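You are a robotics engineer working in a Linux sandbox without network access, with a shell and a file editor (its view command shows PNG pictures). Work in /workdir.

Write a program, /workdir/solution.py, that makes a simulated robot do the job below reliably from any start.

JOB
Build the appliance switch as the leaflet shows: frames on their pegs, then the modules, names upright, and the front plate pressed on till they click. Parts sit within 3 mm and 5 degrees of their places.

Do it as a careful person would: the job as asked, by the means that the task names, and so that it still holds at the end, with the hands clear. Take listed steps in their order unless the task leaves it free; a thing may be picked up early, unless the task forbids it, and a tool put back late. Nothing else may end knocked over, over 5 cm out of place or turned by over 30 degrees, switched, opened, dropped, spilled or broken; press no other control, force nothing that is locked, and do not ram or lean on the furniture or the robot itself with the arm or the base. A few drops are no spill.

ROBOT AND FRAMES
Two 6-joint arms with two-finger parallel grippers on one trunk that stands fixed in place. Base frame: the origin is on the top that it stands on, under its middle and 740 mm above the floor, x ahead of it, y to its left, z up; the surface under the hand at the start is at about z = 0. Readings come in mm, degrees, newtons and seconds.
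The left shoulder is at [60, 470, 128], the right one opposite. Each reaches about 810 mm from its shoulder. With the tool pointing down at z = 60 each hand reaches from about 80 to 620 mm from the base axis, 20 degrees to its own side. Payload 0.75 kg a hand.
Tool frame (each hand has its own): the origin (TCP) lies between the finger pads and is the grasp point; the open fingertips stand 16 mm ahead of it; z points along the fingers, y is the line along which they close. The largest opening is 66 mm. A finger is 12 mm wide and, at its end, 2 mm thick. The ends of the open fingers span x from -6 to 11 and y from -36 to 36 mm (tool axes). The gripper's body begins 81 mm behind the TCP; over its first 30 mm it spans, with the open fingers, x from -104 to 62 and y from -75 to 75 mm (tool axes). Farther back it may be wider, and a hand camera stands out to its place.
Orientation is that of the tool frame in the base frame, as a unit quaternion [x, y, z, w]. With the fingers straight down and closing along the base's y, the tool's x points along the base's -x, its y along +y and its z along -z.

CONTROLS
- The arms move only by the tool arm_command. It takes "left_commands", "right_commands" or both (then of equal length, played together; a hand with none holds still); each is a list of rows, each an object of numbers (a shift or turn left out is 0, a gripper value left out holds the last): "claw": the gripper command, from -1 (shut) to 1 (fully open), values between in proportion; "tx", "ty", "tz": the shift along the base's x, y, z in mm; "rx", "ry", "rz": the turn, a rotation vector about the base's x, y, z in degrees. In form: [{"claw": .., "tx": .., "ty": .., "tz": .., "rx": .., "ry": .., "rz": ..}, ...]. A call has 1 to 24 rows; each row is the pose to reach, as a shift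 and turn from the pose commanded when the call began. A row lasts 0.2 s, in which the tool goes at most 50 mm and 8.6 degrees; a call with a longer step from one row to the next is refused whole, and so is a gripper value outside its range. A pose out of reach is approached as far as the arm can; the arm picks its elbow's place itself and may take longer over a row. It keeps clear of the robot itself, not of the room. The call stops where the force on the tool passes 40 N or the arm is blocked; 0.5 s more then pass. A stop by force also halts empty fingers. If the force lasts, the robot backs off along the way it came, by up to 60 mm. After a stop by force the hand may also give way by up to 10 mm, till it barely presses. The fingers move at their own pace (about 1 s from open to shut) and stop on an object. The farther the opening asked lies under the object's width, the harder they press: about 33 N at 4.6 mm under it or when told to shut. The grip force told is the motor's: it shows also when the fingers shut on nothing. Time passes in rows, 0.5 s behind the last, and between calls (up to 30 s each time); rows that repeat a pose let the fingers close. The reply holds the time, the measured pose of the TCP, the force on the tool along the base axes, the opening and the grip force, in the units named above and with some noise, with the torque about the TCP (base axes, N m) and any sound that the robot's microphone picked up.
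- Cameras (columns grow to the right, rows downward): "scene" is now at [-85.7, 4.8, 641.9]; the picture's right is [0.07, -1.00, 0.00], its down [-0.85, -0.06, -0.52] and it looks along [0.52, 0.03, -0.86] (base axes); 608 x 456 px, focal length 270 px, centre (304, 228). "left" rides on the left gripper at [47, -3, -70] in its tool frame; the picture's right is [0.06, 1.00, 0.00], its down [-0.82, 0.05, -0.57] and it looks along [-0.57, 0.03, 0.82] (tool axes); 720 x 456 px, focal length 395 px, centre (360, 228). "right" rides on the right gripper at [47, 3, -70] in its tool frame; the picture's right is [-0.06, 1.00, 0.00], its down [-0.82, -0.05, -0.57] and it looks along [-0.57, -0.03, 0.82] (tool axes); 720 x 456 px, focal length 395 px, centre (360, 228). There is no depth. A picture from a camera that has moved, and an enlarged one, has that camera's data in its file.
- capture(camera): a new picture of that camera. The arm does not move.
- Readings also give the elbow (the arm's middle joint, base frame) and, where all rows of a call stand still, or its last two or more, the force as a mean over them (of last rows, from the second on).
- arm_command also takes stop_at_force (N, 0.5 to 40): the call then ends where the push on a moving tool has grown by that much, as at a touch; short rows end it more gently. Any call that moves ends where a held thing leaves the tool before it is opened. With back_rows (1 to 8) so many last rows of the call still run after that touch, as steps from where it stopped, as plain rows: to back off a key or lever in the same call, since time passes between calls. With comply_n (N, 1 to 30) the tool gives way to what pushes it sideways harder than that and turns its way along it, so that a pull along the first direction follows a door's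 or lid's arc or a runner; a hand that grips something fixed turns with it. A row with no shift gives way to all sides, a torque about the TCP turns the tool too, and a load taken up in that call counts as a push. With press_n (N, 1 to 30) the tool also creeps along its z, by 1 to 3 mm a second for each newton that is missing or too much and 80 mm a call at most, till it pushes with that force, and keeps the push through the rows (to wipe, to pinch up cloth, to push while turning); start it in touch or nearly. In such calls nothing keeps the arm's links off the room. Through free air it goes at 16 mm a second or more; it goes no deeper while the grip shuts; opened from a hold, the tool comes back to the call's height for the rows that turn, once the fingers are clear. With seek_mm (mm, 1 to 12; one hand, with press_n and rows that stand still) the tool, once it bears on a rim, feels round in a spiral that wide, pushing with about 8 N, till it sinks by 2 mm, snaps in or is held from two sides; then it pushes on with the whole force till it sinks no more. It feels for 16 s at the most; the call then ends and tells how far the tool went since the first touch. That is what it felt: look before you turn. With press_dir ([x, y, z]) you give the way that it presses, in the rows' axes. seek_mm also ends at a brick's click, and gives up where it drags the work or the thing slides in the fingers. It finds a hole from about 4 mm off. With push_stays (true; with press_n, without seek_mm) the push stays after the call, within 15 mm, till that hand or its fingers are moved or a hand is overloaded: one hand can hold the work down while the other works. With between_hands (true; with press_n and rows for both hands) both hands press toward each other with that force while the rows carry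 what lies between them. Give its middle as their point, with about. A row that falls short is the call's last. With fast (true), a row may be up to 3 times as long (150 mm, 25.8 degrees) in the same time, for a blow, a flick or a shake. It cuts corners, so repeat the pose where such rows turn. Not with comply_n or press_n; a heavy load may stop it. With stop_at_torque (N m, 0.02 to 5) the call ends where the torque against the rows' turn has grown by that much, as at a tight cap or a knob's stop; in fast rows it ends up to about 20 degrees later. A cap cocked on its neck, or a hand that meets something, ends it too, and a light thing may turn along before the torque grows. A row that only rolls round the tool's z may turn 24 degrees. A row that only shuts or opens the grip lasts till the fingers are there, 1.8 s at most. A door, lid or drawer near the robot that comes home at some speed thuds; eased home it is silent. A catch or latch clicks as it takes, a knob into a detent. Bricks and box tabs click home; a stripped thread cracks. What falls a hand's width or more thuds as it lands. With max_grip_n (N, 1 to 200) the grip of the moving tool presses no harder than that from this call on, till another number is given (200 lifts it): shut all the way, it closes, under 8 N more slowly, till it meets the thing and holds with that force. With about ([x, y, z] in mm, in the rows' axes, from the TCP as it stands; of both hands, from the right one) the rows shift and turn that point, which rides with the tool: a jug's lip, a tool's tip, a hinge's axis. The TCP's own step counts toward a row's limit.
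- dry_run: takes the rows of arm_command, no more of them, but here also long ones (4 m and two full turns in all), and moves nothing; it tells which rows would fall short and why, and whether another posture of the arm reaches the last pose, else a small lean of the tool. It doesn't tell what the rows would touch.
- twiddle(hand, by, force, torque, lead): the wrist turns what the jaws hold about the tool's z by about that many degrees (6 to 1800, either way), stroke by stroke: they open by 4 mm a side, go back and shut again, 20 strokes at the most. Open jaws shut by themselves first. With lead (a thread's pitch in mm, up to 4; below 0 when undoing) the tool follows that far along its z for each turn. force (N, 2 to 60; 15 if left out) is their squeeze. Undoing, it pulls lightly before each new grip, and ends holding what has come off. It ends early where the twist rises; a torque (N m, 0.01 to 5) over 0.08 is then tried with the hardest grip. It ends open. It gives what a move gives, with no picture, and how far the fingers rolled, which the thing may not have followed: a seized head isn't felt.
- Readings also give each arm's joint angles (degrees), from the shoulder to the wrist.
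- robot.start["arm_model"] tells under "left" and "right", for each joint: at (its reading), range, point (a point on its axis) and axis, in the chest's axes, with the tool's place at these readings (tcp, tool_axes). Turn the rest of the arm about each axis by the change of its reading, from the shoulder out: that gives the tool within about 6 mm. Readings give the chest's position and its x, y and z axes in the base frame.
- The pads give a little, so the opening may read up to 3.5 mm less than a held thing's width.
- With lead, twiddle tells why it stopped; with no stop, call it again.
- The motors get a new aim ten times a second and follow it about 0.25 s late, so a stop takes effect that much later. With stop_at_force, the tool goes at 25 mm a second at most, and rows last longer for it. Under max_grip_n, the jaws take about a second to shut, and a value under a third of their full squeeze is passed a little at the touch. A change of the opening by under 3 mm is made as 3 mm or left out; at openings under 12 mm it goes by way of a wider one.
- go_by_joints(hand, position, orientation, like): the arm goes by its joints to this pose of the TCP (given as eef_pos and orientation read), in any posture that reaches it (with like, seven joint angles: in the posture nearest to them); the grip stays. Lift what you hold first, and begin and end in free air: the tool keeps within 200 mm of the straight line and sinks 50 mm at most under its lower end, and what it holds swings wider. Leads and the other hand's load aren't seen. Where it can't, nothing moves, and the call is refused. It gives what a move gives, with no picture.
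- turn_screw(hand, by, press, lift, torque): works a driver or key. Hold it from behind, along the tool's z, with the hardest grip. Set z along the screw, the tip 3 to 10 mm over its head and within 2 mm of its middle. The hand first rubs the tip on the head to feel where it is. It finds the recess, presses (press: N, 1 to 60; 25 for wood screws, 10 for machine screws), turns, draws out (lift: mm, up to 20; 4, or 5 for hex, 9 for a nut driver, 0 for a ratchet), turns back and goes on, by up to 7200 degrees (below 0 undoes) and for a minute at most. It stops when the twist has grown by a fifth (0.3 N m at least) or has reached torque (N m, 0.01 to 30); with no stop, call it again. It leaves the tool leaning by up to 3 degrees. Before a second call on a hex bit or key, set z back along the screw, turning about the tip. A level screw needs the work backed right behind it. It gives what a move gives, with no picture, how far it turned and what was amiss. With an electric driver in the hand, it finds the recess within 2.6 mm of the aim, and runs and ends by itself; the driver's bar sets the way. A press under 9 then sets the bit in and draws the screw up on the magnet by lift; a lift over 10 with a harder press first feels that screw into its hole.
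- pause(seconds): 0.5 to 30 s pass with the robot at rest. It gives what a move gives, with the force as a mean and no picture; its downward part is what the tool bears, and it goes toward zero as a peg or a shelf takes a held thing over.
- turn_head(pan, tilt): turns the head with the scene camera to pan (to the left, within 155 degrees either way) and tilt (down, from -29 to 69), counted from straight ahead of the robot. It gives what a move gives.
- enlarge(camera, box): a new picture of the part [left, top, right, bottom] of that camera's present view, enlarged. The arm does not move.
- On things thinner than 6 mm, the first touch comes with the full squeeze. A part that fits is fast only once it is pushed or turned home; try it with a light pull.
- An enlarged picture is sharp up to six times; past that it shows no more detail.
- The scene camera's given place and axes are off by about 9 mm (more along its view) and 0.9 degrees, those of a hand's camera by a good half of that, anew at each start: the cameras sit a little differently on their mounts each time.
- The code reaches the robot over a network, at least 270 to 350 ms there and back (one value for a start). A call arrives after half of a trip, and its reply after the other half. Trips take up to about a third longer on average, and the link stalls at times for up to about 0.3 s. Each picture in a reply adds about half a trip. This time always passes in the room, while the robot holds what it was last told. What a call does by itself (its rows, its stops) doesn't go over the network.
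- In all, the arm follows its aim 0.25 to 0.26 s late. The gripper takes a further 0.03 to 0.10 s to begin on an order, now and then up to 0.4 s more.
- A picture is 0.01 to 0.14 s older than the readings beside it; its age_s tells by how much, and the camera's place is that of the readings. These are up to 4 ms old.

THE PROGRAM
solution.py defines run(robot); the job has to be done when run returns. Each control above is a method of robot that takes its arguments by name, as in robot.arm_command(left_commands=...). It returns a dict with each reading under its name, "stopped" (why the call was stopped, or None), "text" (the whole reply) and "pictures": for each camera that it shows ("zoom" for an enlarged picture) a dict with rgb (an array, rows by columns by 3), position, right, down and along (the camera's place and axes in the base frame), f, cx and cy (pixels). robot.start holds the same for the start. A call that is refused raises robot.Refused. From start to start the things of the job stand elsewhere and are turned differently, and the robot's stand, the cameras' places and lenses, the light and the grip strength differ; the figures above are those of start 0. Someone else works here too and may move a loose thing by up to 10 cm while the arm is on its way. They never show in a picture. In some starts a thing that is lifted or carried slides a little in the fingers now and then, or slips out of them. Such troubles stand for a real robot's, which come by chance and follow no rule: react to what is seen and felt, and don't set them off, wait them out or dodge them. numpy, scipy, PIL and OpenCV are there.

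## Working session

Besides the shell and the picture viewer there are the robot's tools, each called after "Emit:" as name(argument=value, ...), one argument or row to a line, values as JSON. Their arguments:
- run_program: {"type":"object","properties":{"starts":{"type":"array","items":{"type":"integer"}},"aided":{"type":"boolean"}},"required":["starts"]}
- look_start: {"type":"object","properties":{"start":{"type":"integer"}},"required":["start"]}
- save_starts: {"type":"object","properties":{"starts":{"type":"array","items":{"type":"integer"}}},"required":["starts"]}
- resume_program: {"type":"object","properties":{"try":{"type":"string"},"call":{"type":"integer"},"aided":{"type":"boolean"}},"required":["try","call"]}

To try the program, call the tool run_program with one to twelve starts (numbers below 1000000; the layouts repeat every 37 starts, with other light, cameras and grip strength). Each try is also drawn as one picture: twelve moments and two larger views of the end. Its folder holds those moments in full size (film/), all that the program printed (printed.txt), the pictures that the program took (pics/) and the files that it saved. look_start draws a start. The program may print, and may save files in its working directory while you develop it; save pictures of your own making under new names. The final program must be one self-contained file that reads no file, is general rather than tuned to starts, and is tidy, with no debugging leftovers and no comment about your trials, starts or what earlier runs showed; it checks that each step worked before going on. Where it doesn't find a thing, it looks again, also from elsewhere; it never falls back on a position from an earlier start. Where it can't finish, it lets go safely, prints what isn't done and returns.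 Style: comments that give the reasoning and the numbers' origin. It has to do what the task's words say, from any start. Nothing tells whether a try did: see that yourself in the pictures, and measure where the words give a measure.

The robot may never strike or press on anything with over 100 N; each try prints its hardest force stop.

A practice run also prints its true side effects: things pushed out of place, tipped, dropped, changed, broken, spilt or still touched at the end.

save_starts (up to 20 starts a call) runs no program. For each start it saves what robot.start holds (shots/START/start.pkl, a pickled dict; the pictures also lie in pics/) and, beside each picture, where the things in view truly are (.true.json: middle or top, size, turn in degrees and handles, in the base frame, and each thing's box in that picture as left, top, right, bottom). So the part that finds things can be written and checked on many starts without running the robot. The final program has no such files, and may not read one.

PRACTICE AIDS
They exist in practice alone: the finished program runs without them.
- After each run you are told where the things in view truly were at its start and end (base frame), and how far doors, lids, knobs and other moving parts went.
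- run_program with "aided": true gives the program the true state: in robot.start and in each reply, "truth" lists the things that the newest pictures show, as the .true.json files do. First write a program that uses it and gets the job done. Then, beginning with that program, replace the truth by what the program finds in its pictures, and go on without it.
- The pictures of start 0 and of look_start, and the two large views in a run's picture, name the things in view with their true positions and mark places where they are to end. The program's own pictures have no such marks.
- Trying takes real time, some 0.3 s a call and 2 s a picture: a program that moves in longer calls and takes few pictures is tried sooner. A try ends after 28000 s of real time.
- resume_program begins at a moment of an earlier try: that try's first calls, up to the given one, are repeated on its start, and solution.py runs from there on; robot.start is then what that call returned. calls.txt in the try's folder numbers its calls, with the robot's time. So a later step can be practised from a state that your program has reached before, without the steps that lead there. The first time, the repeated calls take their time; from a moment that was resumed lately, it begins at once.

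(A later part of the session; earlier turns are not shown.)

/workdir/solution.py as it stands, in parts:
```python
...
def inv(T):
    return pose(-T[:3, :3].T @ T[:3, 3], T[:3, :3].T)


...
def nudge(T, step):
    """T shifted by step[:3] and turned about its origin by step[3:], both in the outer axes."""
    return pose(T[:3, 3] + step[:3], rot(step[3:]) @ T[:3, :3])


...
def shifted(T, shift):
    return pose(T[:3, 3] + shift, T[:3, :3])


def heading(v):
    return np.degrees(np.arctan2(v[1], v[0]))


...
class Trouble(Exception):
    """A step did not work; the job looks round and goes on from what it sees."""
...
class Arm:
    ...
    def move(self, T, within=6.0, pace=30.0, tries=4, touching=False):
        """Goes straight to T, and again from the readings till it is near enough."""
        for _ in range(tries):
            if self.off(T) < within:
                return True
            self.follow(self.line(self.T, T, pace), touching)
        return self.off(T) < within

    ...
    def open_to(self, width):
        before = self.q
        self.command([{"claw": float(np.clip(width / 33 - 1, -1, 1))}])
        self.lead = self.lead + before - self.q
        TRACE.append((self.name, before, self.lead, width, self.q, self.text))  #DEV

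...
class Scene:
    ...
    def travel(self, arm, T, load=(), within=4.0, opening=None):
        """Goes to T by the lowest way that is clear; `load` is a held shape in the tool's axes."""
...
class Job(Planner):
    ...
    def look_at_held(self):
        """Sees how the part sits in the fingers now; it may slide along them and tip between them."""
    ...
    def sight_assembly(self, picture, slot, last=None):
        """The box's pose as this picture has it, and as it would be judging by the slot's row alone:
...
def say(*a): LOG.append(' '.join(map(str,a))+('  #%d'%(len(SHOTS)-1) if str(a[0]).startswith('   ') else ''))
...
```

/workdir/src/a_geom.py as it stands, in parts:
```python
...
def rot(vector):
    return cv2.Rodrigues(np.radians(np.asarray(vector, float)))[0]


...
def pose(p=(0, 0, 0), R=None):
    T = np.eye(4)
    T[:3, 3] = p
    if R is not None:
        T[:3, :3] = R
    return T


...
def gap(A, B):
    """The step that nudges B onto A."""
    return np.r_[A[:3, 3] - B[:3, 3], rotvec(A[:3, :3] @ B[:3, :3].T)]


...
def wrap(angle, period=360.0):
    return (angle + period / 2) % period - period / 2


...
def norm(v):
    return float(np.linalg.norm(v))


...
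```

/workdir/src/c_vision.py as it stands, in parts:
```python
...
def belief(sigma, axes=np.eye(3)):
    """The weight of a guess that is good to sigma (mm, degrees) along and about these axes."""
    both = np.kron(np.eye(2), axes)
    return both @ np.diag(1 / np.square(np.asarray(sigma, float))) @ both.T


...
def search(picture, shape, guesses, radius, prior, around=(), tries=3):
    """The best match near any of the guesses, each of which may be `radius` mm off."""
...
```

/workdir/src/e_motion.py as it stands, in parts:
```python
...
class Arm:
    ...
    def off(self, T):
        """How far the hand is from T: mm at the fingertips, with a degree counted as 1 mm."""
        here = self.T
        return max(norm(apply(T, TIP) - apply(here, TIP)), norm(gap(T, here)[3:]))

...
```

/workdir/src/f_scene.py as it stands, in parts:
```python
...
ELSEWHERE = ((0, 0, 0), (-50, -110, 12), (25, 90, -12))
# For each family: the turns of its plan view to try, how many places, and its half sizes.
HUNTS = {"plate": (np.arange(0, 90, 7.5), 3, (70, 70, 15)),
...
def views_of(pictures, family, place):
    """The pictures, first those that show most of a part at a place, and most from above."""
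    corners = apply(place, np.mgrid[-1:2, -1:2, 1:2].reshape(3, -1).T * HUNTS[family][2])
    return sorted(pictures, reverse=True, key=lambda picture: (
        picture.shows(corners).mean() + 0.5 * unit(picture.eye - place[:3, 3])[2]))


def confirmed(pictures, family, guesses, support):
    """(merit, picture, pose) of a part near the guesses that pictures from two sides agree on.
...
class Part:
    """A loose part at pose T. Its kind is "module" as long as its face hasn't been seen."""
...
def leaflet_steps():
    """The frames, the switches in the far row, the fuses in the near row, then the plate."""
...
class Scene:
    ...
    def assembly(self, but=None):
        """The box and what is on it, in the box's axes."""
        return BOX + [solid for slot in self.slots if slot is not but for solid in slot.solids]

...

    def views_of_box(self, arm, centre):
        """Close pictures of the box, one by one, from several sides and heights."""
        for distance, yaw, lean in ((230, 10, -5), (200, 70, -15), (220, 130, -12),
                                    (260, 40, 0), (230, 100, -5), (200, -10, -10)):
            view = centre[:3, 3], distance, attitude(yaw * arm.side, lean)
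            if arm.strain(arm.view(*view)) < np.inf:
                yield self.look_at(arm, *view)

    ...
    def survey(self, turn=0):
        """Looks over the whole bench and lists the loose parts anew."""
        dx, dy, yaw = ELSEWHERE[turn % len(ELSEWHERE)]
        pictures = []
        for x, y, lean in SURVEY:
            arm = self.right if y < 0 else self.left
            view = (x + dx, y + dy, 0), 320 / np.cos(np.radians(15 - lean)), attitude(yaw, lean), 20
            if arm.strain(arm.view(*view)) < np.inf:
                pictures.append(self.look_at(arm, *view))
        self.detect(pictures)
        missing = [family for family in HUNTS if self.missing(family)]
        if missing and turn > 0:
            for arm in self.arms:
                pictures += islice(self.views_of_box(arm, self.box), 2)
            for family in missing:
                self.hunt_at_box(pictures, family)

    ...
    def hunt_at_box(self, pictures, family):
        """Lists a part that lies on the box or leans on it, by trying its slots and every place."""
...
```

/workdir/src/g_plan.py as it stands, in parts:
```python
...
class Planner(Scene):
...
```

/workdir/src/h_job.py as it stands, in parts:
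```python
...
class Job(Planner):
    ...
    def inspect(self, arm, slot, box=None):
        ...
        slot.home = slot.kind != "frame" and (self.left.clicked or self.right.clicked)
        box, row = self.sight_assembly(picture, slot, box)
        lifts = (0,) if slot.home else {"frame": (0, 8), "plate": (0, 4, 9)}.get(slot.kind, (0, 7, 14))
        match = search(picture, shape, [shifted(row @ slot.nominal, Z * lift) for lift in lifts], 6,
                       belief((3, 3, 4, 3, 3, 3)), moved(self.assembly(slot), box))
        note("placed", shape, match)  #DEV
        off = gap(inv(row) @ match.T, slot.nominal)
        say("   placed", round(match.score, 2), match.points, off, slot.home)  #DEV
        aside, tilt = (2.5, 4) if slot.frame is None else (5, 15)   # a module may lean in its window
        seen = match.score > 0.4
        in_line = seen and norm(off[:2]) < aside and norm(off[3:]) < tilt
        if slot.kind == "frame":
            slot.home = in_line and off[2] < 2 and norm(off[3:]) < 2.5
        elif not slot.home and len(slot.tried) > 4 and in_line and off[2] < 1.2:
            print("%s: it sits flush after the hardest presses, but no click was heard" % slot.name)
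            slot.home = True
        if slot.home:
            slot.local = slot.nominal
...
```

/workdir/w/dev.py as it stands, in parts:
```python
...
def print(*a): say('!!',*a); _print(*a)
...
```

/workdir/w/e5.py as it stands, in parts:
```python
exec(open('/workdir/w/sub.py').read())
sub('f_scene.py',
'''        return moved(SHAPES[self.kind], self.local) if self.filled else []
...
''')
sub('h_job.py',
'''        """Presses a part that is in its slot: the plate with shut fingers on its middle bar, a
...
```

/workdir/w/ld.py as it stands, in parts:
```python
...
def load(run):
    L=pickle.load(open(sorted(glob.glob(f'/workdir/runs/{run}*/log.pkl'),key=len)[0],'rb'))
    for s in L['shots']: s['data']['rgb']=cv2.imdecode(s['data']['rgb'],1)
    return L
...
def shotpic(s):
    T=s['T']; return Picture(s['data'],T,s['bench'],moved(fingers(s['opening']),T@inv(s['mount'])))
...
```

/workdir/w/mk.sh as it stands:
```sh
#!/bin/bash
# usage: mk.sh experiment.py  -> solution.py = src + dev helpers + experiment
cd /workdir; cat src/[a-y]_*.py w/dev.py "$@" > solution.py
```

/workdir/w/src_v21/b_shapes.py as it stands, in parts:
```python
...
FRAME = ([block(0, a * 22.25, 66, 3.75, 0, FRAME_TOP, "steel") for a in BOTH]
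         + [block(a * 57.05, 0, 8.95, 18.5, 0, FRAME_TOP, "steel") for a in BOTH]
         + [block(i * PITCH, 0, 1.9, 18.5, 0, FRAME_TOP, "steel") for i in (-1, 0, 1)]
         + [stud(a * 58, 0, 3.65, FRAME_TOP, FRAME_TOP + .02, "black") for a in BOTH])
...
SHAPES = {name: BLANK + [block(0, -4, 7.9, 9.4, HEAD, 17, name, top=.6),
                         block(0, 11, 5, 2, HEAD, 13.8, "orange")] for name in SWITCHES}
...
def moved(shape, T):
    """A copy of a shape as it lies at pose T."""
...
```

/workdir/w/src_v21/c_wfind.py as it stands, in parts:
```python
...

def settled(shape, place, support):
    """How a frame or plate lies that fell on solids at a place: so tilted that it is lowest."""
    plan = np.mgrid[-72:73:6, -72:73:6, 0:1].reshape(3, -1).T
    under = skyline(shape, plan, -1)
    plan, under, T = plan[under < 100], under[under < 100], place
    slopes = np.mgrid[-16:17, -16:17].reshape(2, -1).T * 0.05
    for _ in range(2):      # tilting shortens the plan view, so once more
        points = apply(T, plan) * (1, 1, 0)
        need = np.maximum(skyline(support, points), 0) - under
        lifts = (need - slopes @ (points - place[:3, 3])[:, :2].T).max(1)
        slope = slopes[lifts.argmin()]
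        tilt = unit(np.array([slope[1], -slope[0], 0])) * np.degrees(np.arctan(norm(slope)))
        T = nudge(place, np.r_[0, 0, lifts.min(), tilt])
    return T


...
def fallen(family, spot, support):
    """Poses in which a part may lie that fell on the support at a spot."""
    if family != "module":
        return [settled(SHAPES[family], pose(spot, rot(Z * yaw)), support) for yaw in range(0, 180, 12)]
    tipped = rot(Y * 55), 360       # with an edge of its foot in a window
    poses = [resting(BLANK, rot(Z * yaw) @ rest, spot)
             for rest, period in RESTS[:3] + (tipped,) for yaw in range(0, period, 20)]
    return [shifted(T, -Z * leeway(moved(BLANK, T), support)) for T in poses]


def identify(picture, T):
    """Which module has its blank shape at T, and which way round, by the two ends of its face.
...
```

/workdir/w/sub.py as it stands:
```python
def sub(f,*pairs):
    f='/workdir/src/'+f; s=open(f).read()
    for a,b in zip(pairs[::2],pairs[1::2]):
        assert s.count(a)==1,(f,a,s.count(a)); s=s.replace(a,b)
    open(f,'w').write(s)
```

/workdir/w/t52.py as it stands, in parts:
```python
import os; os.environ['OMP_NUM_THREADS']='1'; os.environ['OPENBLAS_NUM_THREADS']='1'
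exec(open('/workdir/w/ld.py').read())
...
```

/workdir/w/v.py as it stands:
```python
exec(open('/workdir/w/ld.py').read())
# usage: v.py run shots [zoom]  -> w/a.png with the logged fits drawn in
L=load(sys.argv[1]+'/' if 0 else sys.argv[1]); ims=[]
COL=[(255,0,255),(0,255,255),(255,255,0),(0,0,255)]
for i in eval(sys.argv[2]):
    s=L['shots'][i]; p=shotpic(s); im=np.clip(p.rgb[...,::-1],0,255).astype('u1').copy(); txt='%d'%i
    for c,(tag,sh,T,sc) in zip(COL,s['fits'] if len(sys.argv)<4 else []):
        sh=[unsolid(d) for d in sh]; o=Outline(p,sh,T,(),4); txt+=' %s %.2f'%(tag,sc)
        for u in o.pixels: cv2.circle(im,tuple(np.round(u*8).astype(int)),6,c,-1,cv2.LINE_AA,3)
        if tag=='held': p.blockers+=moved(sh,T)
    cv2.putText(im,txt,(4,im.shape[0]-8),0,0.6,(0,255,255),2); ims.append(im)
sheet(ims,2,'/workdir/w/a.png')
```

```bash
cd /workdir && cut -c1-170 runs/027_start61/log.txt | head -90
```

```text
box [287.7  39.3  46. ] -89.03348276110943 n 6 [-0.8 -0.3  0.5  2.   0.6 -3.1  0.   0.3  0.1 -2.5 -0.5  0. ] [ 1.5 -0.1  0.3 -3.1 -1.3  1.5  0.   0.1  0.1  0.5  0.2  0. ]
leaflet 0.9289240868005665 [448. 152.] -98.0
  found plate [257.1 480.4  -0.9] 116 0 0.86
front plate : plate [257.1 480.4  -0.9] direct (0.8, 'left', 0, -6) shift None call 22 shot 19
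   part 0.79 485 [ 2.6 -3.1  0.2  0.1 -0.1 -0.2]  #19
     at grasp [-0.3 -1.   1.1 -0.2 -0.  -0.3] F [0.8, -0.6, 3.2] o39.8 c28 
     shut [-1.1 -0.8  1.2 -0.2  0.2 -0.2] F [-0.6, -1.2, 2.4] o23.9 c29 
   held 0.77 [-0.4 -0.1  1.   0.3  0.4 -0.2]  #20
  travel lacks 11.6
DROP [292.7  64.3  81. ] 102.96651723889059 21
!! front plate: test drop
  box hunt 0.58 [289.5  61.8  59.3] 98 10 10.7
  box hunt 0.68 [290.2  63.6  58.9] 97 11 9.8
  box hunt 0.62 [290.2  63.6  58.9] 97 11 9.8
  box hunt 0.62 [290.2  63.6  58.9] 97 11 9.8
  found plate [290.2  63.6  58.9] 97 11 0.68
front plate : plate [290.2  63.6  58.9] direct (24.5, 'left', 180, 6) shift (11.1, 'left', 24.8, 0, -24, array([124., 224.]), 120) call 60 shot 36
   part 0.71 465 [ 1.8 -1.8  0.  -0.3  0.3 -0. ]  #36
     at grasp [-0.8 -0.  -0.5 -0.1  0.1 -0.1] F [-4.9, 8.9, -2.1] o39.8 c69 
     shut [-1.3 -0.4 -0.5 -0.1  0.2  0.1] F [-1.8, 6.0, -0.1] o23.9 c70 
   held 0.75 [-1.  -0.1 -0.4  0.2 -0.  -0.8]  #37
!! front plate: the left arm stopped in row 4 (left hand): the held thing left the tool; the commanded pose is now the measured one
  found plate [117.7 223.7   1.6] 119 0 0.93
front plate : plate [117.7 223.7   1.6] direct (0.5, 'left', 180, 0) shift None call 97 shot 50
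   part 0.82 463 [-0.7  0.1 -0.4 -0.3 -0.  -0.2]  #50
     at grasp [ 0.3 -1.7 -0.3 -0.5 -0.   0.2] F [-2.1, 1.4, -0.9] o40.0 c104 
     shut [ 1.  -1.2 -0.4 -0.2 -0.2  0. ] F [-0.5, 4.5, 0.5] o23.9 c105 
   held 0.8 [ 1.5  0.  -0.6  0.1  0.5  0. ]  #51
DROP [275.7  31.3  86. ] 86.96651723889057 52
!! front plate: test drop
  box hunt 0.7 [277.6  31.6  58.5] -90 1 3.5
  box hunt 0.41 [217.2  31.5  58.5] 90 1 3.7
  box hunt 0.65 [278.8  32.3  57.7] 90 1 2.7
  box hunt 0.44 [278.7  62.8  53.7] 91 7 0.1
  found plate [277.6  31.6  58.5] -90 1 0.7
front plate : plate [277.6  31.6  58.5] direct (9.4, 'left', 0, -6) shift (11.1, 'left', 24.8, 180, 18, array([268., 404.]), 150) call 135 shot 68
   part 0.72 453 [-0.6  0.4  0.4  0.1  0.5 -0. ]  #68
     at grasp [-0.5  0.2 -0.   0.1 -0.  -0.4] F [1.4, -1.7, 2.8] o40.6 c140 
     shut [-0.8  1.  -2.   0.5  0.1 -0. ] F [-1.2, 5.6, 1.3] o23.9 c141 
   held 0.65 [-1.2  0.1 -1.8 -0.2 -0.5 -0.1]  #69
   held 0.65 [-0.7 -0.   0.3  0.2  0.2  0.1]  #70
   box 0.66 1109 [-0.6 -1.2  0.  -0.2 -0.  -0.2]  #70
DROP [287.1  38.   66. ] -89.18871391411061 71
!! front plate: test drop
  box hunt 0.84 [288.5  39.8  47.1] -89 0 1.2
  box hunt 0.71 [287.6  39.6  47.2] 91 1 1.7
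  box hunt 0.86 [288.5  39.8  47.1] 91 0 1.2
  fell into front plate [-0.5  0.8  1.1]
   box 0.59 1037 [-0.5 -0.8 -0.3  0.4 -0.5 -0.1]  #86
   placed 0.88 253 [-1.4 -0.1  2.3 -0.7 -0.4 -0.1] False  #86
     down [-0.7 -0.5  3.7 -0.1  0.  -0.1] F [0.6, -1.1, 3.2] o0.0 c180 
     down [-0.5 -0.8  2.1 -0.3 -0.1 -0.1] F [0.5, -2.1, 7.0] o0.0 c181 
     down [-0.4 -1.3  2.  -0.4 -0.1 -0.1] F [1.0, -3.0, 11.1] o0.0 c182 
     down [-0.4 -1.3  2.1 -0.4 -0.1 -0.1] F [0.9, -2.4, 10.0] o0.0 c183 
     8 N [-0.6 -1.1  2.1 -0.4 -0.1 -0.1] F [-2.2, 3.3, 7.6] o0.0 c184 
     12 N [-0.6 -0.3  2.  -0.1 -0.1 -0.1] F [-3.4, 0.0, 11.0] o0.0 c185 
     16 N [-0.6 -0.2  1.8  0.   0.  -0.1] F [-4.0, 2.1, 15.3] o0.0 c186 
     20 N [-0.6 -0.4  1.7 -0.1  0.  -0.1] F [-3.7, 1.0, 20.6] o0.0 c187 
     24 N [-0.7 -0.3  1.6 -0.1  0.  -0.1] F [-2.2, -6.2, 25.4] o0.0 c188 
     28 N [-0.7 -0.9  0.7 -0.3 -0.1 -0.1] F [-6.4, -0.8, 24.8] o0.0 c189 ['heard: snap']
   box 0.73 1027 [-0.6  0.   0.2 -0.1 -0.1  0.2]  #87
   placed 0.79 245 [-0.6  0.2  0.6 -0.3  0.1 -0.3] True  #87
```

```bash
cd /workdir && cat > w/x_dropall.py <<'E'
DONE=set()
def sabotage(job,slot,goal):
    if slot.name in DONE or slot.name not in("far frame","near frame","red switch","blue switch","fuse 2"): return
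    DONE.add(slot.name); arm=job.hold.arm; rng=np.random.default_rng(int(abs(job.box[0,3])*1e4)+len(DONE))
    entry=job.entry()
    if slot.name in("near frame","blue switch"):
        job.travel(arm,shifted(goal@inv(job.held),Z*(entry+28)),job.load,2); box,row=job.sight_assembly(job.look_at_held(),slot)
        T=shifted(row@inv(job.box)@goal,Z*(entry+rng.uniform(3,14))); arm.move(T@inv(job.held),0.8,8)
    else:
        s=1 if slot.kind=="frame" else -1
        T=nudge(goal,np.r_[rng.uniform(-25,15),s*rng.uniform(-5,50),entry+rng.uniform(15,28),0,0,rng.uniform(-10,10)])
        job.travel(arm,T@inv(job.held),job.load)
    arm.open_to(job.hold.grip.wide); say("DROP",T[:3,3],heading(T[:3,0]),len(SHOTS)); raise Trouble("test drop")
E
bash w/mk.sh w/x_dropall.py && python3 -c "import ast;ast.parse(open('solution.py').read())"
```

```text
(no output)
```

Emit:
run_program(
  starts=[64,44,47,53],
  aided=true,
)

```text
start 64: the program ran to its end; ended at 3408 s after 1295 calls; force stops 0; side effects: none; picture: runs/028_start64/film.png
truly, at the start (base frame, mm): grid frame middle [150.0, 96.0, 4.0], turned -109.0 degrees; grid frame middle [314.0, 147.0, 12.0], turned -90.0 degrees; red switch module middle [337.0, -354.0, 20.0], turned -75.0 degrees; fuse module middle [188.0, -233.0, 18.0], turned -100.0 degrees; black switch module middle [339.0, -219.0, 20.0], turned -123.0 degrees; fuse module middle [255.0, -246.0, 12.0], turned 105.0 degrees; blue switch module middle [448.0, -393.0, 12.0], turned -85.0 degrees; fuse module middle [164.0, -346.0, 18.0], turned -108.0 degrees; green switch module middle [373.0, -275.0, 20.0], turned -87.0 degrees; fuse module middle [240.0, -360.0, 12.0], turned -11.0 degrees; brass front plate middle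 [253.0, 348.0, 8.0], turned 62.0 degrees; grid switch leaflet middle [543.0, -111.0, 133.0], turned -87.0 degrees; insulating tape middle [640.0, -560.0, 10.0], turned -90.0 degrees
truly, at the end (base frame, mm): grid frame middle [260.0, -60.0, 50.0], turned -90.0 degrees; grid frame middle [321.0, -60.0, 50.0], turned -90.0 degrees; red switch module middle [321.0, -23.0, 52.0], turned -90.0 degrees; fuse module middle [261.0, -48.0, 51.0], turned -90.0 degrees; black switch module middle [321.0, -48.0, 52.0], turned -90.0 degrees; fuse module middle [261.0, -22.0, 51.0], turned 90.0 degrees; blue switch module middle [324.0, -73.0, 64.0], turned -90.0 degrees; fuse module middle [261.0, -98.0, 51.0], turned -90.0 degrees; green switch module middle [321.0, -98.0, 52.0], turned -90.0 degrees; fuse module middle [260.0, -72.0, 51.0], turned 90.0 degrees; brass front plate middle [253.0, 348.0, 8.0], turned 62.0 degrees
far frame: test drop
near frame: test drop
near frame: the near frame does not sit right
red switch: test drop
fuse 2: test drop
blue switch: test drop
Not done: blue switch, front plate

start 44: the program ran to its end; ended at 1793 s after 775 calls; force stops 0; side effects: none; picture: runs/028_start44/film.png
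truly, at the start (base frame, mm): grid frame middle [124.0, 193.0, 4.0], turned -70.0 degrees; grid frame middle [364.0, 267.0, 12.0], turned -85.0 degrees; red switch module middle [358.0, -243.0, 20.0], turned -62.0 degrees; fuse module middle [198.0, -90.0, 18.0], turned -93.0 degrees; black switch module middle [368.0, -114.0, 20.0], turned -106.0 degrees; fuse module middle [255.0, -168.0, 12.0], turned -174.0 degrees; blue switch module middle [433.0, -233.0, 20.0], turned -83.0 degrees; fuse module middle [289.0, -231.0, 18.0], turned -75.0 degrees; green switch module middle [401.0, -185.0, 20.0], turned -102.0 degrees; fuse module middle [167.0, -296.0, 18.0], turned -75.0 degrees; brass front plate middle [351.0, 508.0, 8.0], turned -29.0 degrees; grid switch leaflet middle [557.0, 158.0, 133.0], turned -104.0 degrees
truly, at the end (base frame, mm): red switch module middle [320.0, 77.0, 52.0], turned -90.0 degrees; fuse module middle [259.0, 78.0, 51.0], turned -90.0 degrees; black switch module middle [320.0, 52.0, 52.0], turned -90.0 degrees; fuse module middle [260.0, 3.0, 51.0], turned 90.0 degrees; blue switch module middle [320.0, 27.0, 52.0], turned -90.0 degrees; fuse module middle [259.0, 52.0, 51.0], turned -90.0 degrees; green switch module middle [321.0, 3.0, 52.0], turned -90.0 degrees; fuse module middle [260.0, 28.0, 51.0], turned -90.0 degrees; brass front plate middle [290.0, 40.0, 54.0], turned -90.0 degrees
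far frame: test drop
near frame: test drop
red switch: test drop
blue switch: test drop
fuse 2: test drop
The switch is built.

start 47: the program ran to its end; ended at 3301 s after 1307 calls; force stops 0; side effects: none; picture: runs/028_start47/film.png
truly, at the start (base frame, mm): grid frame middle [165.0, 167.0, 4.0], turned -111.0 degrees; grid frame middle [318.0, 147.0, 12.0], turned -89.0 degrees; red switch module middle [348.0, -334.0, 20.0], turned -107.0 degrees; fuse module middle [194.0, -220.0, 18.0], turned -89.0 degrees; black switch module middle [359.0, -223.0, 20.0], turned -107.0 degrees; fuse module middle [187.0, -276.0, 18.0], turned -79.0 degrees; blue switch module middle [487.0, -389.0, 20.0], turned -61.0 degrees; fuse module middle [324.0, -285.0, 18.0], turned -99.0 degrees; green switch module middle [425.0, -262.0, 20.0], turned -124.0 degrees; fuse module middle [229.0, -358.0, 12.0], turned -89.0 degrees; brass front plate middle [234.0, 362.0, 8.0], turned -120.0 degrees; grid switch leaflet middle [531.0, 15.0, 133.0], turned -84.0 degrees
truly, at the end (base frame, mm): red switch module middle [319.0, -22.0, 52.0], turned -90.0 degrees; fuse module middle [260.0, -22.0, 51.0], turned -90.0 degrees; black switch module middle [319.0, -47.0, 52.0], turned -90.0 degrees; fuse module middle [259.0, -47.0, 51.0], turned -90.0 degrees; blue switch module middle [319.0, -72.0, 52.0], turned -90.0 degrees; fuse module middle [260.0, -73.0, 51.0], turned -90.0 degrees; green switch module middle [320.0, -98.0, 52.0], turned -90.0 degrees; fuse module middle [260.0, -98.0, 50.0], turned 90.0 degrees; brass front plate middle [290.0, -60.0, 54.0], turned -90.0 degrees; valve actuator middle [265.0, 825.0, 26.0], turned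 -90.0 degrees
far frame: test drop
near frame: the frame is no longer where it was
near frame: the frame is no longer where it was
near frame: test drop
near frame: the near frame does not sit right
red switch: test drop
blue switch: test drop
green switch: the blue is no longer where it was
fuse 2: test drop
The switch is built.

start 53: the program ran to its end; ended at 1921 s after 872 calls; force stops 0; side effects: none; picture: runs/028_start53/film.png
truly, at the start (base frame, mm): grid frame middle [152.0, 85.0, 4.0], turned -97.0 degrees; grid frame middle [317.0, 215.0, 12.0], turned -89.0 degrees; red switch module middle [453.0, -199.0, 20.0], turned -109.0 degrees; fuse module middle [156.0, -145.0, 18.0], turned -62.0 degrees; black switch module middle [369.0, -158.0, 12.0], turned -77.0 degrees; fuse module middle [247.0, -229.0, 18.0], turned -95.0 degrees; blue switch module middle [415.0, -383.0, 20.0], turned -89.0 degrees; fuse module middle [222.0, -304.0, 18.0], turned -91.0 degrees; green switch module middle [341.0, -211.0, 20.0], turned -92.0 degrees; fuse module middle [305.0, -405.0, 18.0], turned -62.0 degrees; brass front plate middle [279.0, 412.0, 8.0], turned -102.0 degrees; grid switch leaflet middle [568.0, 53.0, 133.0], turned -95.0 degrees
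truly, at the end (base frame, mm): red switch module middle [321.0, 27.0, 52.0], turned -90.0 degrees; fuse module middle [259.0, 27.0, 51.0], turned -90.0 degrees; black switch module middle [320.0, 2.0, 52.0], turned -90.0 degrees; fuse module middle [259.0, 2.0, 51.0], turned -90.0 degrees; blue switch module middle [320.0, -23.0, 52.0], turned -90.0 degrees; fuse module middle [259.0, -23.0, 51.0], turned -90.0 degrees; green switch module middle [319.0, -48.0, 52.0], turned -91.0 degrees; fuse module middle [259.0, -48.0, 51.0], turned -90.0 degrees; brass front plate middle [290.0, -10.0, 54.0], turned -90.0 degrees
far frame: the left arm stopped in row 6 (left hand): the held thing left the tool; the commanded pose is now the measured one
near frame: test drop
red switch: test drop
blue switch: test drop
fuse 2: test drop
front plate: the front plate does not sit right
front plate: the fingers do not get round the part
front plate: the fingers shut to 0 mm, not 25
front plate: no hold was found for the plate
The switch is built.
```

```bash
cd /workdir; grep -v "box hunt" runs/028_start53/log.txt | sed -n '/^front plate/,$p' | cut -c1-170 | head -90
```

```text
front plate : plate [271.4 411.6   3.4] direct (0.3, 'left', 0, 0) shift None call 576 shot 162
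   part 0.8 441 [ 0.  -2.1 -0.9 -0.1  0.2  0.2]  #162
     at grasp [-1.7  0.2 -0.4 -0.2  0.1 -0.4] F [-2.7, -0.4, -3.4] o40.0 c584 
     shut [-0.9  0.4  0.4 -0.   0.1 -0.3] F [-3.3, 0.4, 0.1] o24.1 c585 
   held 0.78 [-1.1 -0.   0.3  0.2  0.  -0.3]  #163
   held 0.73 [-0.1  0.   2.8 -0.1  0.1  0.1]  #164
   box 0.51 915 [-0.7 -2.8  0.4 -0.  -0.2  0.1]  #164
   held 0.6 [-1.8  0.   0.  -0.  -0.  -0. ]  #165
   box 0.44 763 [-0.6 -3.5  1.5  0.2 -0.2 -0.1]  #165
     aligned [-0.1  0.5 15.  -0.   0.3 -0.1] F [-6.7, 12.9, -2.8] o24.1 c598 
   box 0.57 856 [-0.9 -3.8  2.1  0.2 -0.3 -0.1]  #166
   placed 0.79 314 [ 0.1 -0.1  4.1 -0.4  4.3 -0.7] False  #166
!! front plate: the front plate does not sit right
front plate : plate [286.3 -12.9  52.1] direct (53.6, 'left', 0, -6) shift (46.1, 'right', 24.8, 0, -12, array([ 304., -208.]), -90) call 606 shot 167
   part 0.7 373 [0.3 2.8 0.4 0.6 0.1 0.1]  #167
     at grasp [ 1.4  1.9  4.8  0.6 -0.3  0. ] F [3.9, 8.6, 8.9] o40.0 c617 
!! front plate: the fingers do not get round the part
front plate : plate [286.6 -10.1  52.6] direct (50.3, 'left', 0, -6) shift (37.5, 'left', 24.8, 0, -42, array([ 160., -208.]), -90) call 621 shot 168
   part 0.77 356 [ 1.3 -0.4 -0.3 -0.4 -0.2  0.1]  #168
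     at grasp [ 0.8 -1.3  1.2 -0.2 -0.1  0.2] F [2.7, -5.1, 0.5] o40.0 c630 
     shut [-0.1 -0.8  0.7 -0.1  0.   0.1] F [0.7, -1.5, 0.9] o0.0 c631 
!! front plate: the fingers shut to 0 mm, not 25
front plate : plate [287.9 -10.5  52.2] direct (52.6, 'left', 0, -6) shift (40.7, 'left', 24.8, 180, 42, array([ 160., -208.]), -90) call 634 shot 169
   part 0.64 305 [-0.4 -1.1 -2.4 -4.7  0.1  0.3]  #169
front plate : plate [287.6 -11.6  49.8] direct None shift (54.9, 'left', 24.8, 0, -30, array([ 160., -208.]), -90) call 637 shot 170
   part 0.77 232 [ 0.1  2.5 -2.1  0.2 -1.   0.1]  #170
front plate : plate [287.6  -9.   47.8] direct None shift None call 639 shot 171
!! front plate: no hold was found for the plate
  fell into front plate [-0.7  0.3  1.9]
   box 0.65 988 [-0.7 -3.5  1.6  0.2 -0.4 -0.1]  #187
   placed 0.83 236 [-0.8  0.2  0.2 -0.5 -0.1 -0.2] False  #187
     down [-0.7 -0.4  2.3 -0.2  0.  -0.1] F [0.4, -1.5, 2.9] o0.0 c669 
     down [-0.6 -0.6  0.2 -0.4  0.  -0. ] F [0.7, -1.4, 6.0] o0.0 c670 
     down [-0.5 -1.1  0.1 -0.5 -0.  -0.1] F [1.9, -7.9, 9.3] o0.0 c671 
     down [-0.4 -1.   0.2 -0.4 -0.1 -0. ] F [-4.2, 8.3, 1.8] o0.0 c672 
     8 N [-0.6 -0.5  0.1 -0.3  0.1 -0.1] F [1.1, -1.4, 8.9] o0.0 c673 
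     12 N [-0.6 -0.2  0.  -0.   0.  -0.1] F [-2.1, 1.6, 10.4] o0.0 c674 
     16 N [-0.5 -0.2 -0.  -0.3 -0.1 -0. ] F [1.2, -8.9, 18.2] o0.0 c675 
     20 N [-0.5 -0.1 -0.1 -0.3 -0.1 -0. ] F [-2.9, -2.5, 17.6] o0.0 c676 
     24 N [-0.3 -0.2 -0.7 -0.3  0.1 -0. ] F [-1.8, -7.5, 19.3] o0.0 c677 ['heard: snap']
   box 0.72 1016 [-0.8 -3.   1.5 -0.  -0.3 -0.2]  #188
   placed 0.77 233 [-0.5  0.4 -0.4 -0.3  0.  -0.2] True  #188
```

```bash
cd /workdir && sed -n '/^!! blue switch: test/,$p' runs/028_start64/log.txt | grep -v "found plate" | cut -c1-120 | head -30; grep -n "DROP" runs/028_start64/log.txt; echo; grep -v "box hunt" runs/028_start47/log.txt | grep -E "^(!!|DROP|[a-z]|  found (frame|blue)|  fell|   placed|   part)" | cut -c1-130 | head -70
```

```text
!! blue switch: test drop
  box hunt 0.44 [260.4 -15.3  55.6] -91 52 -27.2
  box hunt 0.46 [262.4 -64.8  82.9] 166 59 -3.2
  box hunt 0.46 [262.3 -64.9  83.7] 166 59 -2.6
  box hunt 0.46 [312.4 -73.7  60.6] -94 15 -15.9
  box hunt 0.51 [247.3 -93.9  87.1] 177 57 0.3
  box hunt 0.55 [239.8   1.1  75.5] 90 4 -0.7
  box hunt 0.46 [262.4 -46.9  85.7] 164 57 -1.0
  box hunt 0.41 [310.  -70.8  69.4] -89 8 -8.0
  box hunt 0.48 [236.1 -83.8  75.8] -10 43 0.3
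  box hunt 0.46 [312.9 -72.9  58.2] -94 15 -17.5
  box hunt 0.44 [262.8 -46.   83.8] 160 58 -2.9
  box hunt 0.41 [310.6 -70.7  68.4] -89 16 -9.2
19:DROP [310.3 -22.8  73.1] 95.48116709719162 21
67:DROP [260.7 -58.5  65.7] 89.72081659327507 44
106:DROP [318.4 -23.2  93.6] -92.48401265276092 68
305:DROP [273.4 -91.   93. ] 89.95724531875585 128
397:DROP [318.9 -70.6  81.7] -90.71447816527262 161

box [299.8 -58.5  46. ] -90.12307299149938 n 6 [ 0.1 -0.5  0.3 -1.1 -2.5  2.1  0.   0.   0.1  0.6  0.2  0. ] [-1.1 -0.7  0.2  3.3 
leaflet 0.9380883704204706 [444.   8.] -84.0
  found frame [173.1 167.9  -0.5] 69 1 0.9
  found frame [325.6 148.9   8.8] 91 0 0.85
  found blue [ 490.5 -386.8   25.5] -61 1 0.81
far frame : frame [325.6 148.9   8.8] direct (0.8, 'left', 0, 12) shift None call 23 shot 19
   part 0.86 500 [ 0.3 -1.8 -0.3  0.1 -0.1  0.1]  #19
DROP [341.1 -58.3  69.9] 82.22150766426793 21
!! far frame: test drop
  found frame [174.6 167.9  -0.5] 69 0 0.88
  found blue [ 489.9 -387.3   26.7] -61 1 0.78
  found frame [171.7 167.4   0.4] 69 1 0.93
  found blue [ 491.6 -385.5   24.6] -61 1 0.87
  found frame [173.1 167.8  -0.4] 69 1 0.9
  found blue [ 490.1 -386.5   25.7] -61 1 0.82
  found frame [174.8 167.9  -0.4] 69 0 0.88
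  found blue [ 490.5 -387.5   26.3] -61 2 0.78
  found frame [171.7 167.8   0.5] 69 1 0.93
  found blue [ 491.4 -385.8   24.8] -61 1 0.85
  found frame [173.  167.8  -0.2] 69 1 0.9
  found blue [ 490.3 -386.7   25.8] -61 1 0.81
  found frame [382.9  -5.5  48.1] 55 42 0.54
near frame : frame [382.9  -5.5  48.1] direct None shift (6.4, 'right', 52, 0, -48, array([ 340., -424.]), 150) call 151 shot 115
   part 0.12 459 [-10.9  -9.   -2.8   0.2   1.1  -1.7]  #115
!! near frame: the frame is no longer where it was
  found frame [174.4 167.6  -0.1] 69 0 0.88
  found blue [ 489.7 -387.5   26.8] -60 1 0.78
  found frame [171.6 167.7   0.4] 69 1 0.92
  found blue [ 491.2 -385.8   24.9] -61 1 0.87
  found frame [172.8 167.8  -0.1] 69 1 0.9
  found blue [ 491.  -387.    24.8] -61 1 0.82
  found frame [390.3 -43.7  59. ] 151 42 0.6
near frame : frame [390.3 -43.7  59. ] direct None shift (6.0, 'left', 52, 0, 42, array([412., 332.]), 30) call 208 shot 163
   part 0.13 537 [-7.7  3.  -1.4  0.4  0.7  2. ]  #163
!! near frame: the frame is no longer where it was
  found frame [174.8 167.7  -0.4] 69 0 0.89
  found blue [ 489.3 -387.2   27.2] -61 1 0.78
  found frame [171.4 167.6   0.7] 69 1 0.93
  found blue [ 491.5 -385.7   24.7] -61 1 0.87
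  found frame [172.8 167.7  -0.3] 69 1 0.9
  found blue [ 490.8 -386.7   25.3] -61 1 0.81
  found frame [174.5 167.7  -0.2] 69 0 0.88
  found blue [ 489.2 -387.4   27.6] -61 1 0.78
  found frame [171.7 167.7   0.4] 69 1 0.93
  found blue [ 491.7 -386.    24.4] -60 1 0.88
  found frame [351.3 -59.7  50.1] 79 11 0.57
far frame : frame [351.3 -59.7  50.1] direct (0.6, 'right', 0, 0) shift None call 305 shot 242
   part 0.57 567 [ 0.9 -0.3  0.8 -1.3 -0.5  0.2]  #242
   placed 0.68 572 [-0.1  0.3  0.4  0.6 -0.1 -0. ] False  #246
near frame : frame [171.7 167.7   0.4] direct (0.5, 'left', 0, 6) shift None call 332 shot 247
   part 0.85 528 [ 0.9 -1.  -0.5  0.  -0.7  0.2]  #247
DROP [269.7 -58.9  67.6] 90.01374506490565 250
!! near frame: test drop
  found blue [ 490.5 -386.8   25.4] -61 1 0.8
  fell into near frame [  0.  -31.9   3.7]
   placed 0.63 565 [ 0.3 -2.5  3.6  0.8  3.4  2.4] False  #266
!! near frame: the near frame does not sit right
near frame : frame [266.8 -55.5  50.4] direct (7.5, 'right', 180, 0) shift (9.3, 'right', 52, 180, 0, array([ 304., -424.]), 180) 
   part 0.67 495 [ 1.6 -2.8 -0.4 -0.3 -0.6 -0.2]  #267
near frame : frame [268.4 -58.3  50. ] direct (15.5, 'left', 180, 18) shift (16.9, 'right', 52, 0, -18, array([ 340., -424.]), 150
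   part 0.69 390 [-1.5 -1.   0.9 -0.3 -1.1  0.2]  #268
   placed 0.75 397 [-0.2 -0.4 -0.4  1.8 -0.1  0. ] False  #272
red switch : red [ 353.2 -332.4   24.6] direct (0.2, 'right', 180, 0) shift None call 404 shot 273
   part 0.82 225 [ 4.2 -1.   0.3  1.3 -1.9  0.5]  #273
DROP [315.7 -67.4  97.8] -99.77333895884688 275
!! red switch: test drop
  found blue [ 489.6 -387.3   27.2] -61 1 0.77
red switch : module [344.9 -44.2  66.5] direct None shift (9.9, 'left', 45, 180, 42, array([196., 116.]), 60) call 442 shot 290
   part 0.58 149 [-1.5  2.3  1.3 -0.9  0.3  0. ]  #290
red switch : module [195.9 114.9  23.2] direct (1.9, 'left', 180, 6) shift None call 466 shot 293
```

```bash
cd /workdir && cat > w/t55.py <<'E'
import os; os.environ['OMP_NUM_THREADS']='1'; os.environ['OPENBLAS_NUM_THREADS']='1'
exec(open('/workdir/w/ld.py').read())
def case(run,starts,filled,family,T0):
    L=load(run); S=Planner.__new__(Planner); S.slots=leaflet_steps(); S.loose=[]; S.box=L['box']; S.leaflet=L['leaflet']
    for i in filled: S.slots[i].filled=S.slots[i].home=True
    support=moved(S.assembly(),S.box); shape=SHAPES[family]
    for i,j in starts:
        pics=[shotpic(s) for s in L['shots'][i:j]]; T=T0(S); out=[]
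        for p in views_of(pics,family,T)[:7]:
            m=search(p,shape,[T],8,belief((8,)*6),support,tries=2); out.append('%d:%.2f/%d(%s)'%(i+pics.index(p),m.score,m.points,','.join('%.0f'%v for v in (m.T-T)[:3,3])))
        print(i,' '.join(out))
        if family=='module':
            r=confirmed(pics,family,[shifted(S.box@S.slots[4].nominal,Z*l) for l in (0,7,14)],support); print('   ',r[0],r[2] is not None and gap(inv(S.box)@r[2],S.slots[4].nominal),r[1] and identify(r[1],r[2])[0])
    return L
L=load('028_start47'); Tf=[f for f in L['shots'][242]['fits'] if f[0]=='part'][0][2]
case('028_start47',[(21,36),(36,52),(52,68),(68,83)],[],'frame',lambda S:Tf)
case('028_start64',[(161,177),(177,193),(193,208)],[0,1,2,3,5,6,7,8,9],'module',lambda S:nudge(S.box@S.slots[4].nominal,np.array([0,0,12,0,0,0.])))
E
python3 w/t55.py; python3 w/v.py 028_start47 "[32,33,34,35]" nofit
```

```text
21 32:0.59/336(-0,0,-1) 33:0.57/366(0,-0,-1) 27:0.68/238(-2,0,-1) 35:0.49/379(-0,0,-1) 26:0.65/182(-1,-1,-2) 34:0.50/311(-3,-0,-0) 25:0.54/198(-2,-2,-1)
36 48:0.59/336(-1,1,-1) 49:0.57/370(-0,-0,-1) 51:0.49/383(0,-0,-1) 50:0.50/307(-3,-0,-1) 38:0.56/288(-4,0,1) 37:0.53/246(-4,2,-1) 36:0.49/134(-3,1,-3)
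52 64:0.59/330(-1,1,-1) 65:0.57/369(-0,-0,-1) 67:0.50/382(0,-0,-1) 54:0.54/329(-4,1,-1) 66:0.50/310(-3,-0,-0) 58:0.54/265(-3,-0,-2) 56:0.46/112(-7,0,1)
68 79:0.58/335(-1,0,-1) 80:0.56/368(0,-0,-1) 74:0.68/245(-2,1,-1) 82:0.49/388(-0,-0,-1) 73:0.64/187(-2,-1,-1) 81:0.50/306(-3,-0,-1) 72:0.52/191(-2,-1,-1)
161 173:0.36/58(2,-1,-3) 175:0.46/50(4,-0,-5) 174:0.24/81(6,-6,-5) 176:0.28/101(2,4,-2) 162:0.64/48(10,3,-1) 161:0.52/64(-5,3,2) 163:0.78/28(2,2,-8)
    0.40810370279304253 [ 1.8  -5.58  3.95  9.44 -8.3  -4.9 ] black
177 189:0.44/56(3,1,-5) 191:0.45/50(4,-1,-5) 190:0.27/74(1,5,-0) 192:0.26/97(-5,-2,5) 179:0.41/102(6,3,2) 183:0.49/42(-0,2,1) 178:0.00/0(0,0,0)
    0.3253266524729636 [  2.06  -4.9    3.14   7.48 -10.29  -5.52] black
193 204:0.45/85(-5,2,4) 206:0.42/56(4,-0,-5) 199:0.40/83(3,-4,-6) 205:0.27/89(4,-4,-3) 207:0.42/126(-6,2,0) 197:0.00/0(-3,-3,-3) 198:0.00/0(0,0,0)
    0.43035253464760886 [-1.62 -9.84 16.8   8.44  3.09  1.25] module
```

View /workdir/w/a.png

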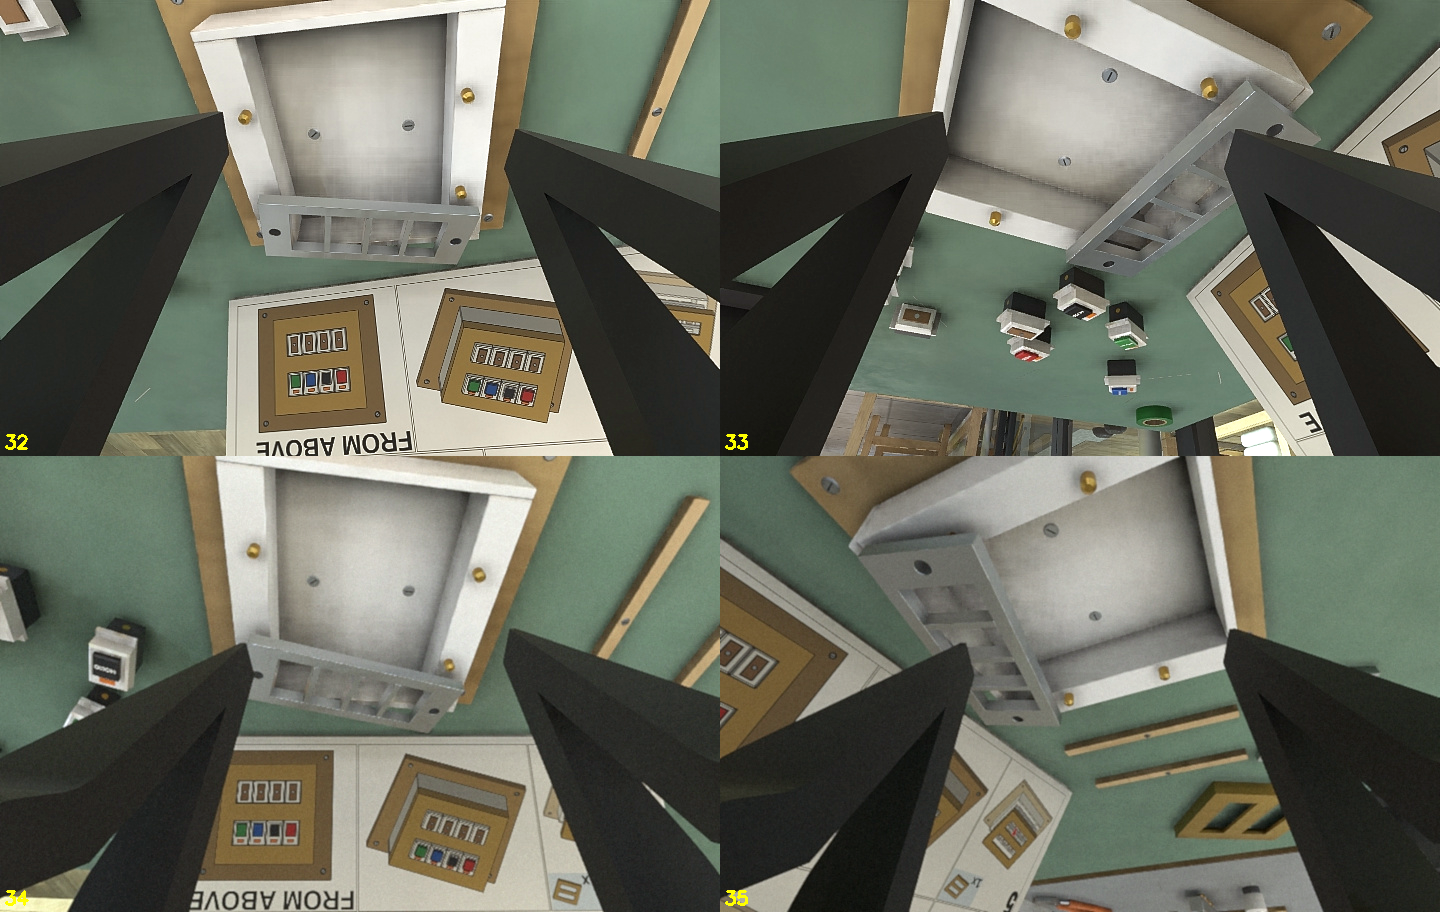

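```bash
cd /workdir && cat > w/e6.py <<'E'
exec(open('/workdir/w/sub.py').read())
sub('c_wfind.py',
'''    if family != "module":
        return [settled(SHAPES[family], pose(spot, rot(Z * yaw)), support) for yaw in range(0, 180, 12)]
''','''    if family != "module":
        places = [pose(spot, rot(Z * yaw)) for yaw in range(0, 180, 12)]
        return [settled(SHAPES[family], place, support, steepest)
                for place in places for steepest in (0.8, 0.15)]
''',
'''def settled(shape, place, support):
    """How a frame or plate lies that fell on solids at a place: so tilted that it is lowest."""
''','''def settled(shape, place, support, steepest):
    """How a frame or plate lies that fell on solids at a place: as low as it gets by tilting up to
    some slope, since friction may well hold it before it has tipped all the way."""
''',
'''.reshape(2, -1).T * 0.05
''','''.reshape(2, -1).T / 16 * steepest
''')
sub('f_scene.py',
'''    def views_of_box(self, arm, centre):
        """Close pictures of the box, one by one, from several sides and heights."""
        for distance, yaw, lean in ((230, 10, -5), (200, 70, -15), (220, 130, -12),
                                    (260, 40, 0), (230, 100, -5), (200, -10, -10)):
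''','''    def views_of_box(self, arm, centre, skip=0):
        """Close pictures of the box, one by one, from several sides and heights."""
        for distance, yaw, lean in np.roll(BOX_VIEWS, -skip, axis=0):
''',
'''islice(self.views_of_box(arm, self.box), 2)''','''islice(self.views_of_box(arm, self.box, turn - 1), 2)''',
'''# For each family: the turns''','''# Close views of the box: the camera's distance, the hand's turn and its lean.
BOX_VIEWS = ((230, 10, -5), (200, 70, -15), (220, 130, -12),
             (260, 40, 0), (230, 100, -5), (200, -10, -10))
# For each family: the turns''')
sub('h_job.py',
'''        aside, tilt = (2.5, 4) if slot.frame is None else (5, 15)   # a module may lean in its window
''','''        # A module may lean in its window. A plate that has caught on the chamfer of an outer
        # module's head leans by 4 degrees; it gets one press to slide down before it is taken off.
        aside, tilt = (5, 15) if slot.frame else (2.5, 7 if len(slot.tried) < 2 else 4)
''')
E
python3 w/e6.py
cat > w/t56.py <<'E'
import os; os.environ['OMP_NUM_THREADS']='1'; os.environ['OPENBLAS_NUM_THREADS']='1'
exec(open('/workdir/w/ld.py').read())
from multiprocessing import Pool
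L=load('028_start47')
def one(ij):
    S=Planner.__new__(Planner); S.slots=leaflet_steps(); S.loose=[Part('frame',pose((172,167,0)))]; S.box=L['box']; S.leaflet=L['leaflet']
    t0=time.time(); S.hunt_at_box([shotpic(s) for s in L['shots'][ij[0]:ij[1]]],'frame'); print(ij,time.time()-t0,flush=True)
with Pool(2) as p: p.map(one,[(21,36),(36,52),(52,68),(99,115)],1)
E
python3 w/t56.py
```

```text
  box hunt 0.49 [350.03 -59.46  49.82] 79 11 -0.1
(21, 36) 137.56971549987793
(36, 52) 146.64822816848755
(52, 68) 141.21546125411987
(99, 115) 141.63726210594177
```

```bash
cd /workdir && cat > w/t57.py <<'E'
exec(open('/workdir/w/ld.py').read())
L=load('028_start47'); Tf=[f for f in L['shots'][242]['fits'] if f[0]=='part'][0][2]
S=Planner.__new__(Planner); S.slots=leaflet_steps(); S.loose=[]; S.box=L['box']; S.leaflet=L['leaflet']
support=moved(S.assembly(),S.box); pics=[shotpic(s) for s in L['shots'][36:52]]; shape=FRAME
print(Tf[:3,3],heading(Tf[:3,0]),Tf[:3,2])
reach=165
for spot in np.mgrid[-reach:reach + 1:22, -reach:reach + 1:22, 0:1].reshape(3, -1).T:
    p=S.box[:3,3]*(1,1,0)+spot
    if norm((p-Tf[:3,3])[:2])>22: continue
    G=fallen('frame',p,support); pic=views_of(pics,'frame',G[0])[0]
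    near=sorted(G,key=lambda g:abs(wrap(heading(g[:3,0])-heading(Tf[:3,0]),180)))[:4]
    print('spot',p,'pic',36+pics.index(pic),[(round(heading(g[:3,0])),round(g[2,3]),g[:2,2].round(2).tolist()) for g in near])
    for tries in (2,5):
        m=search(pic,shape,G,12,belief((8,)*6),support,tries=tries); print('   ',tries,round(m.score,2),m.points,m.T[:3,3],round(heading(m.T[:3,0])),m.T[:2,2])
    for g in near:
        m=search(pic,shape,[g],12,belief((8,)*6),support,tries=2); print('      single',round(m.score,2),m.T[:3,3],round(heading(m.T[:3,0])),m.T[:2,2])
E
python3 w/t57.py
```

```text
[352.14 -59.92  50.89] 79.21973708483314 [0.17 0.01 0.98]
spot [332.79 -69.51   0.  ] pic 50 [(84, 33, [0.0, 0.29]), (84, 39, [0.0, 0.15]), (72, 46, [0.0, 0.0]), (72, 46, [0.0, 0.0])]
    2 0.2 330 [334.3  -75.62  55.5 ] 72 [0.08 0.04]
    5 0.22 327 [341.64 -78.38  46.18] 75 [ 0.02 -0.01]
      single 0.16 [340.63 -69.91  36.91] 81 [0.06 0.32]
      single 0.16 [337.52 -60.36  42.07] 87 [0.02 0.15]
      single 0.23 [341.64 -78.37  46.21] 75 [ 0.02 -0.01]
      single 0.23 [341.64 -78.37  46.21] 75 [ 0.02 -0.01]
spot [354.79 -69.51   0.  ] pic 50 [(84, 46, [0.0, 0.0]), (84, 46, [0.0, 0.0]), (72, 46, [0.0, 0.0]), (72, 46, [0.0, 0.0])]
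    2 0.33 309 [343.62 -79.31  49.12] 80 [0.04 0.01]
    5 0.33 309 [343.62 -79.31  49.12] 80 [0.04 0.01]
      single 0.38 [352.59 -61.22  42.28] 79 [0.01 0.04]
      single 0.38 [352.59 -61.22  42.28] 79 [0.01 0.04]
      single 0.19 [361.55 -63.37  47.78] 70 [-0.02  0.05]
      single 0.19 [361.55 -63.37  47.78] 70 [-0.02  0.05]
spot [354.79 -47.51   0.  ] pic 48 [(84, 46, [0.0, 0.0]), (84, 46, [0.0, 0.0]), (72, 46, [0.0, 0.0]), (72, 46, [0.0, 0.0])]
    2 0.29 351 [348.33 -58.29  48.21] 76 [ 0.06 -0.01]
    5 0.29 351 [348.33 -58.29  48.21] 76 [ 0.06 -0.01]
      single 0.46 [349.   -59.05  49.21] 79 [0.04 0.02]
      single 0.46 [349.   -59.05  49.21] 79 [0.04 0.02]
      single 0.29 [348.32 -58.29  48.22] 76 [ 0.06 -0.01]
      single 0.29 [348.32 -58.29  48.22] 76 [ 0.06 -0.01]
```

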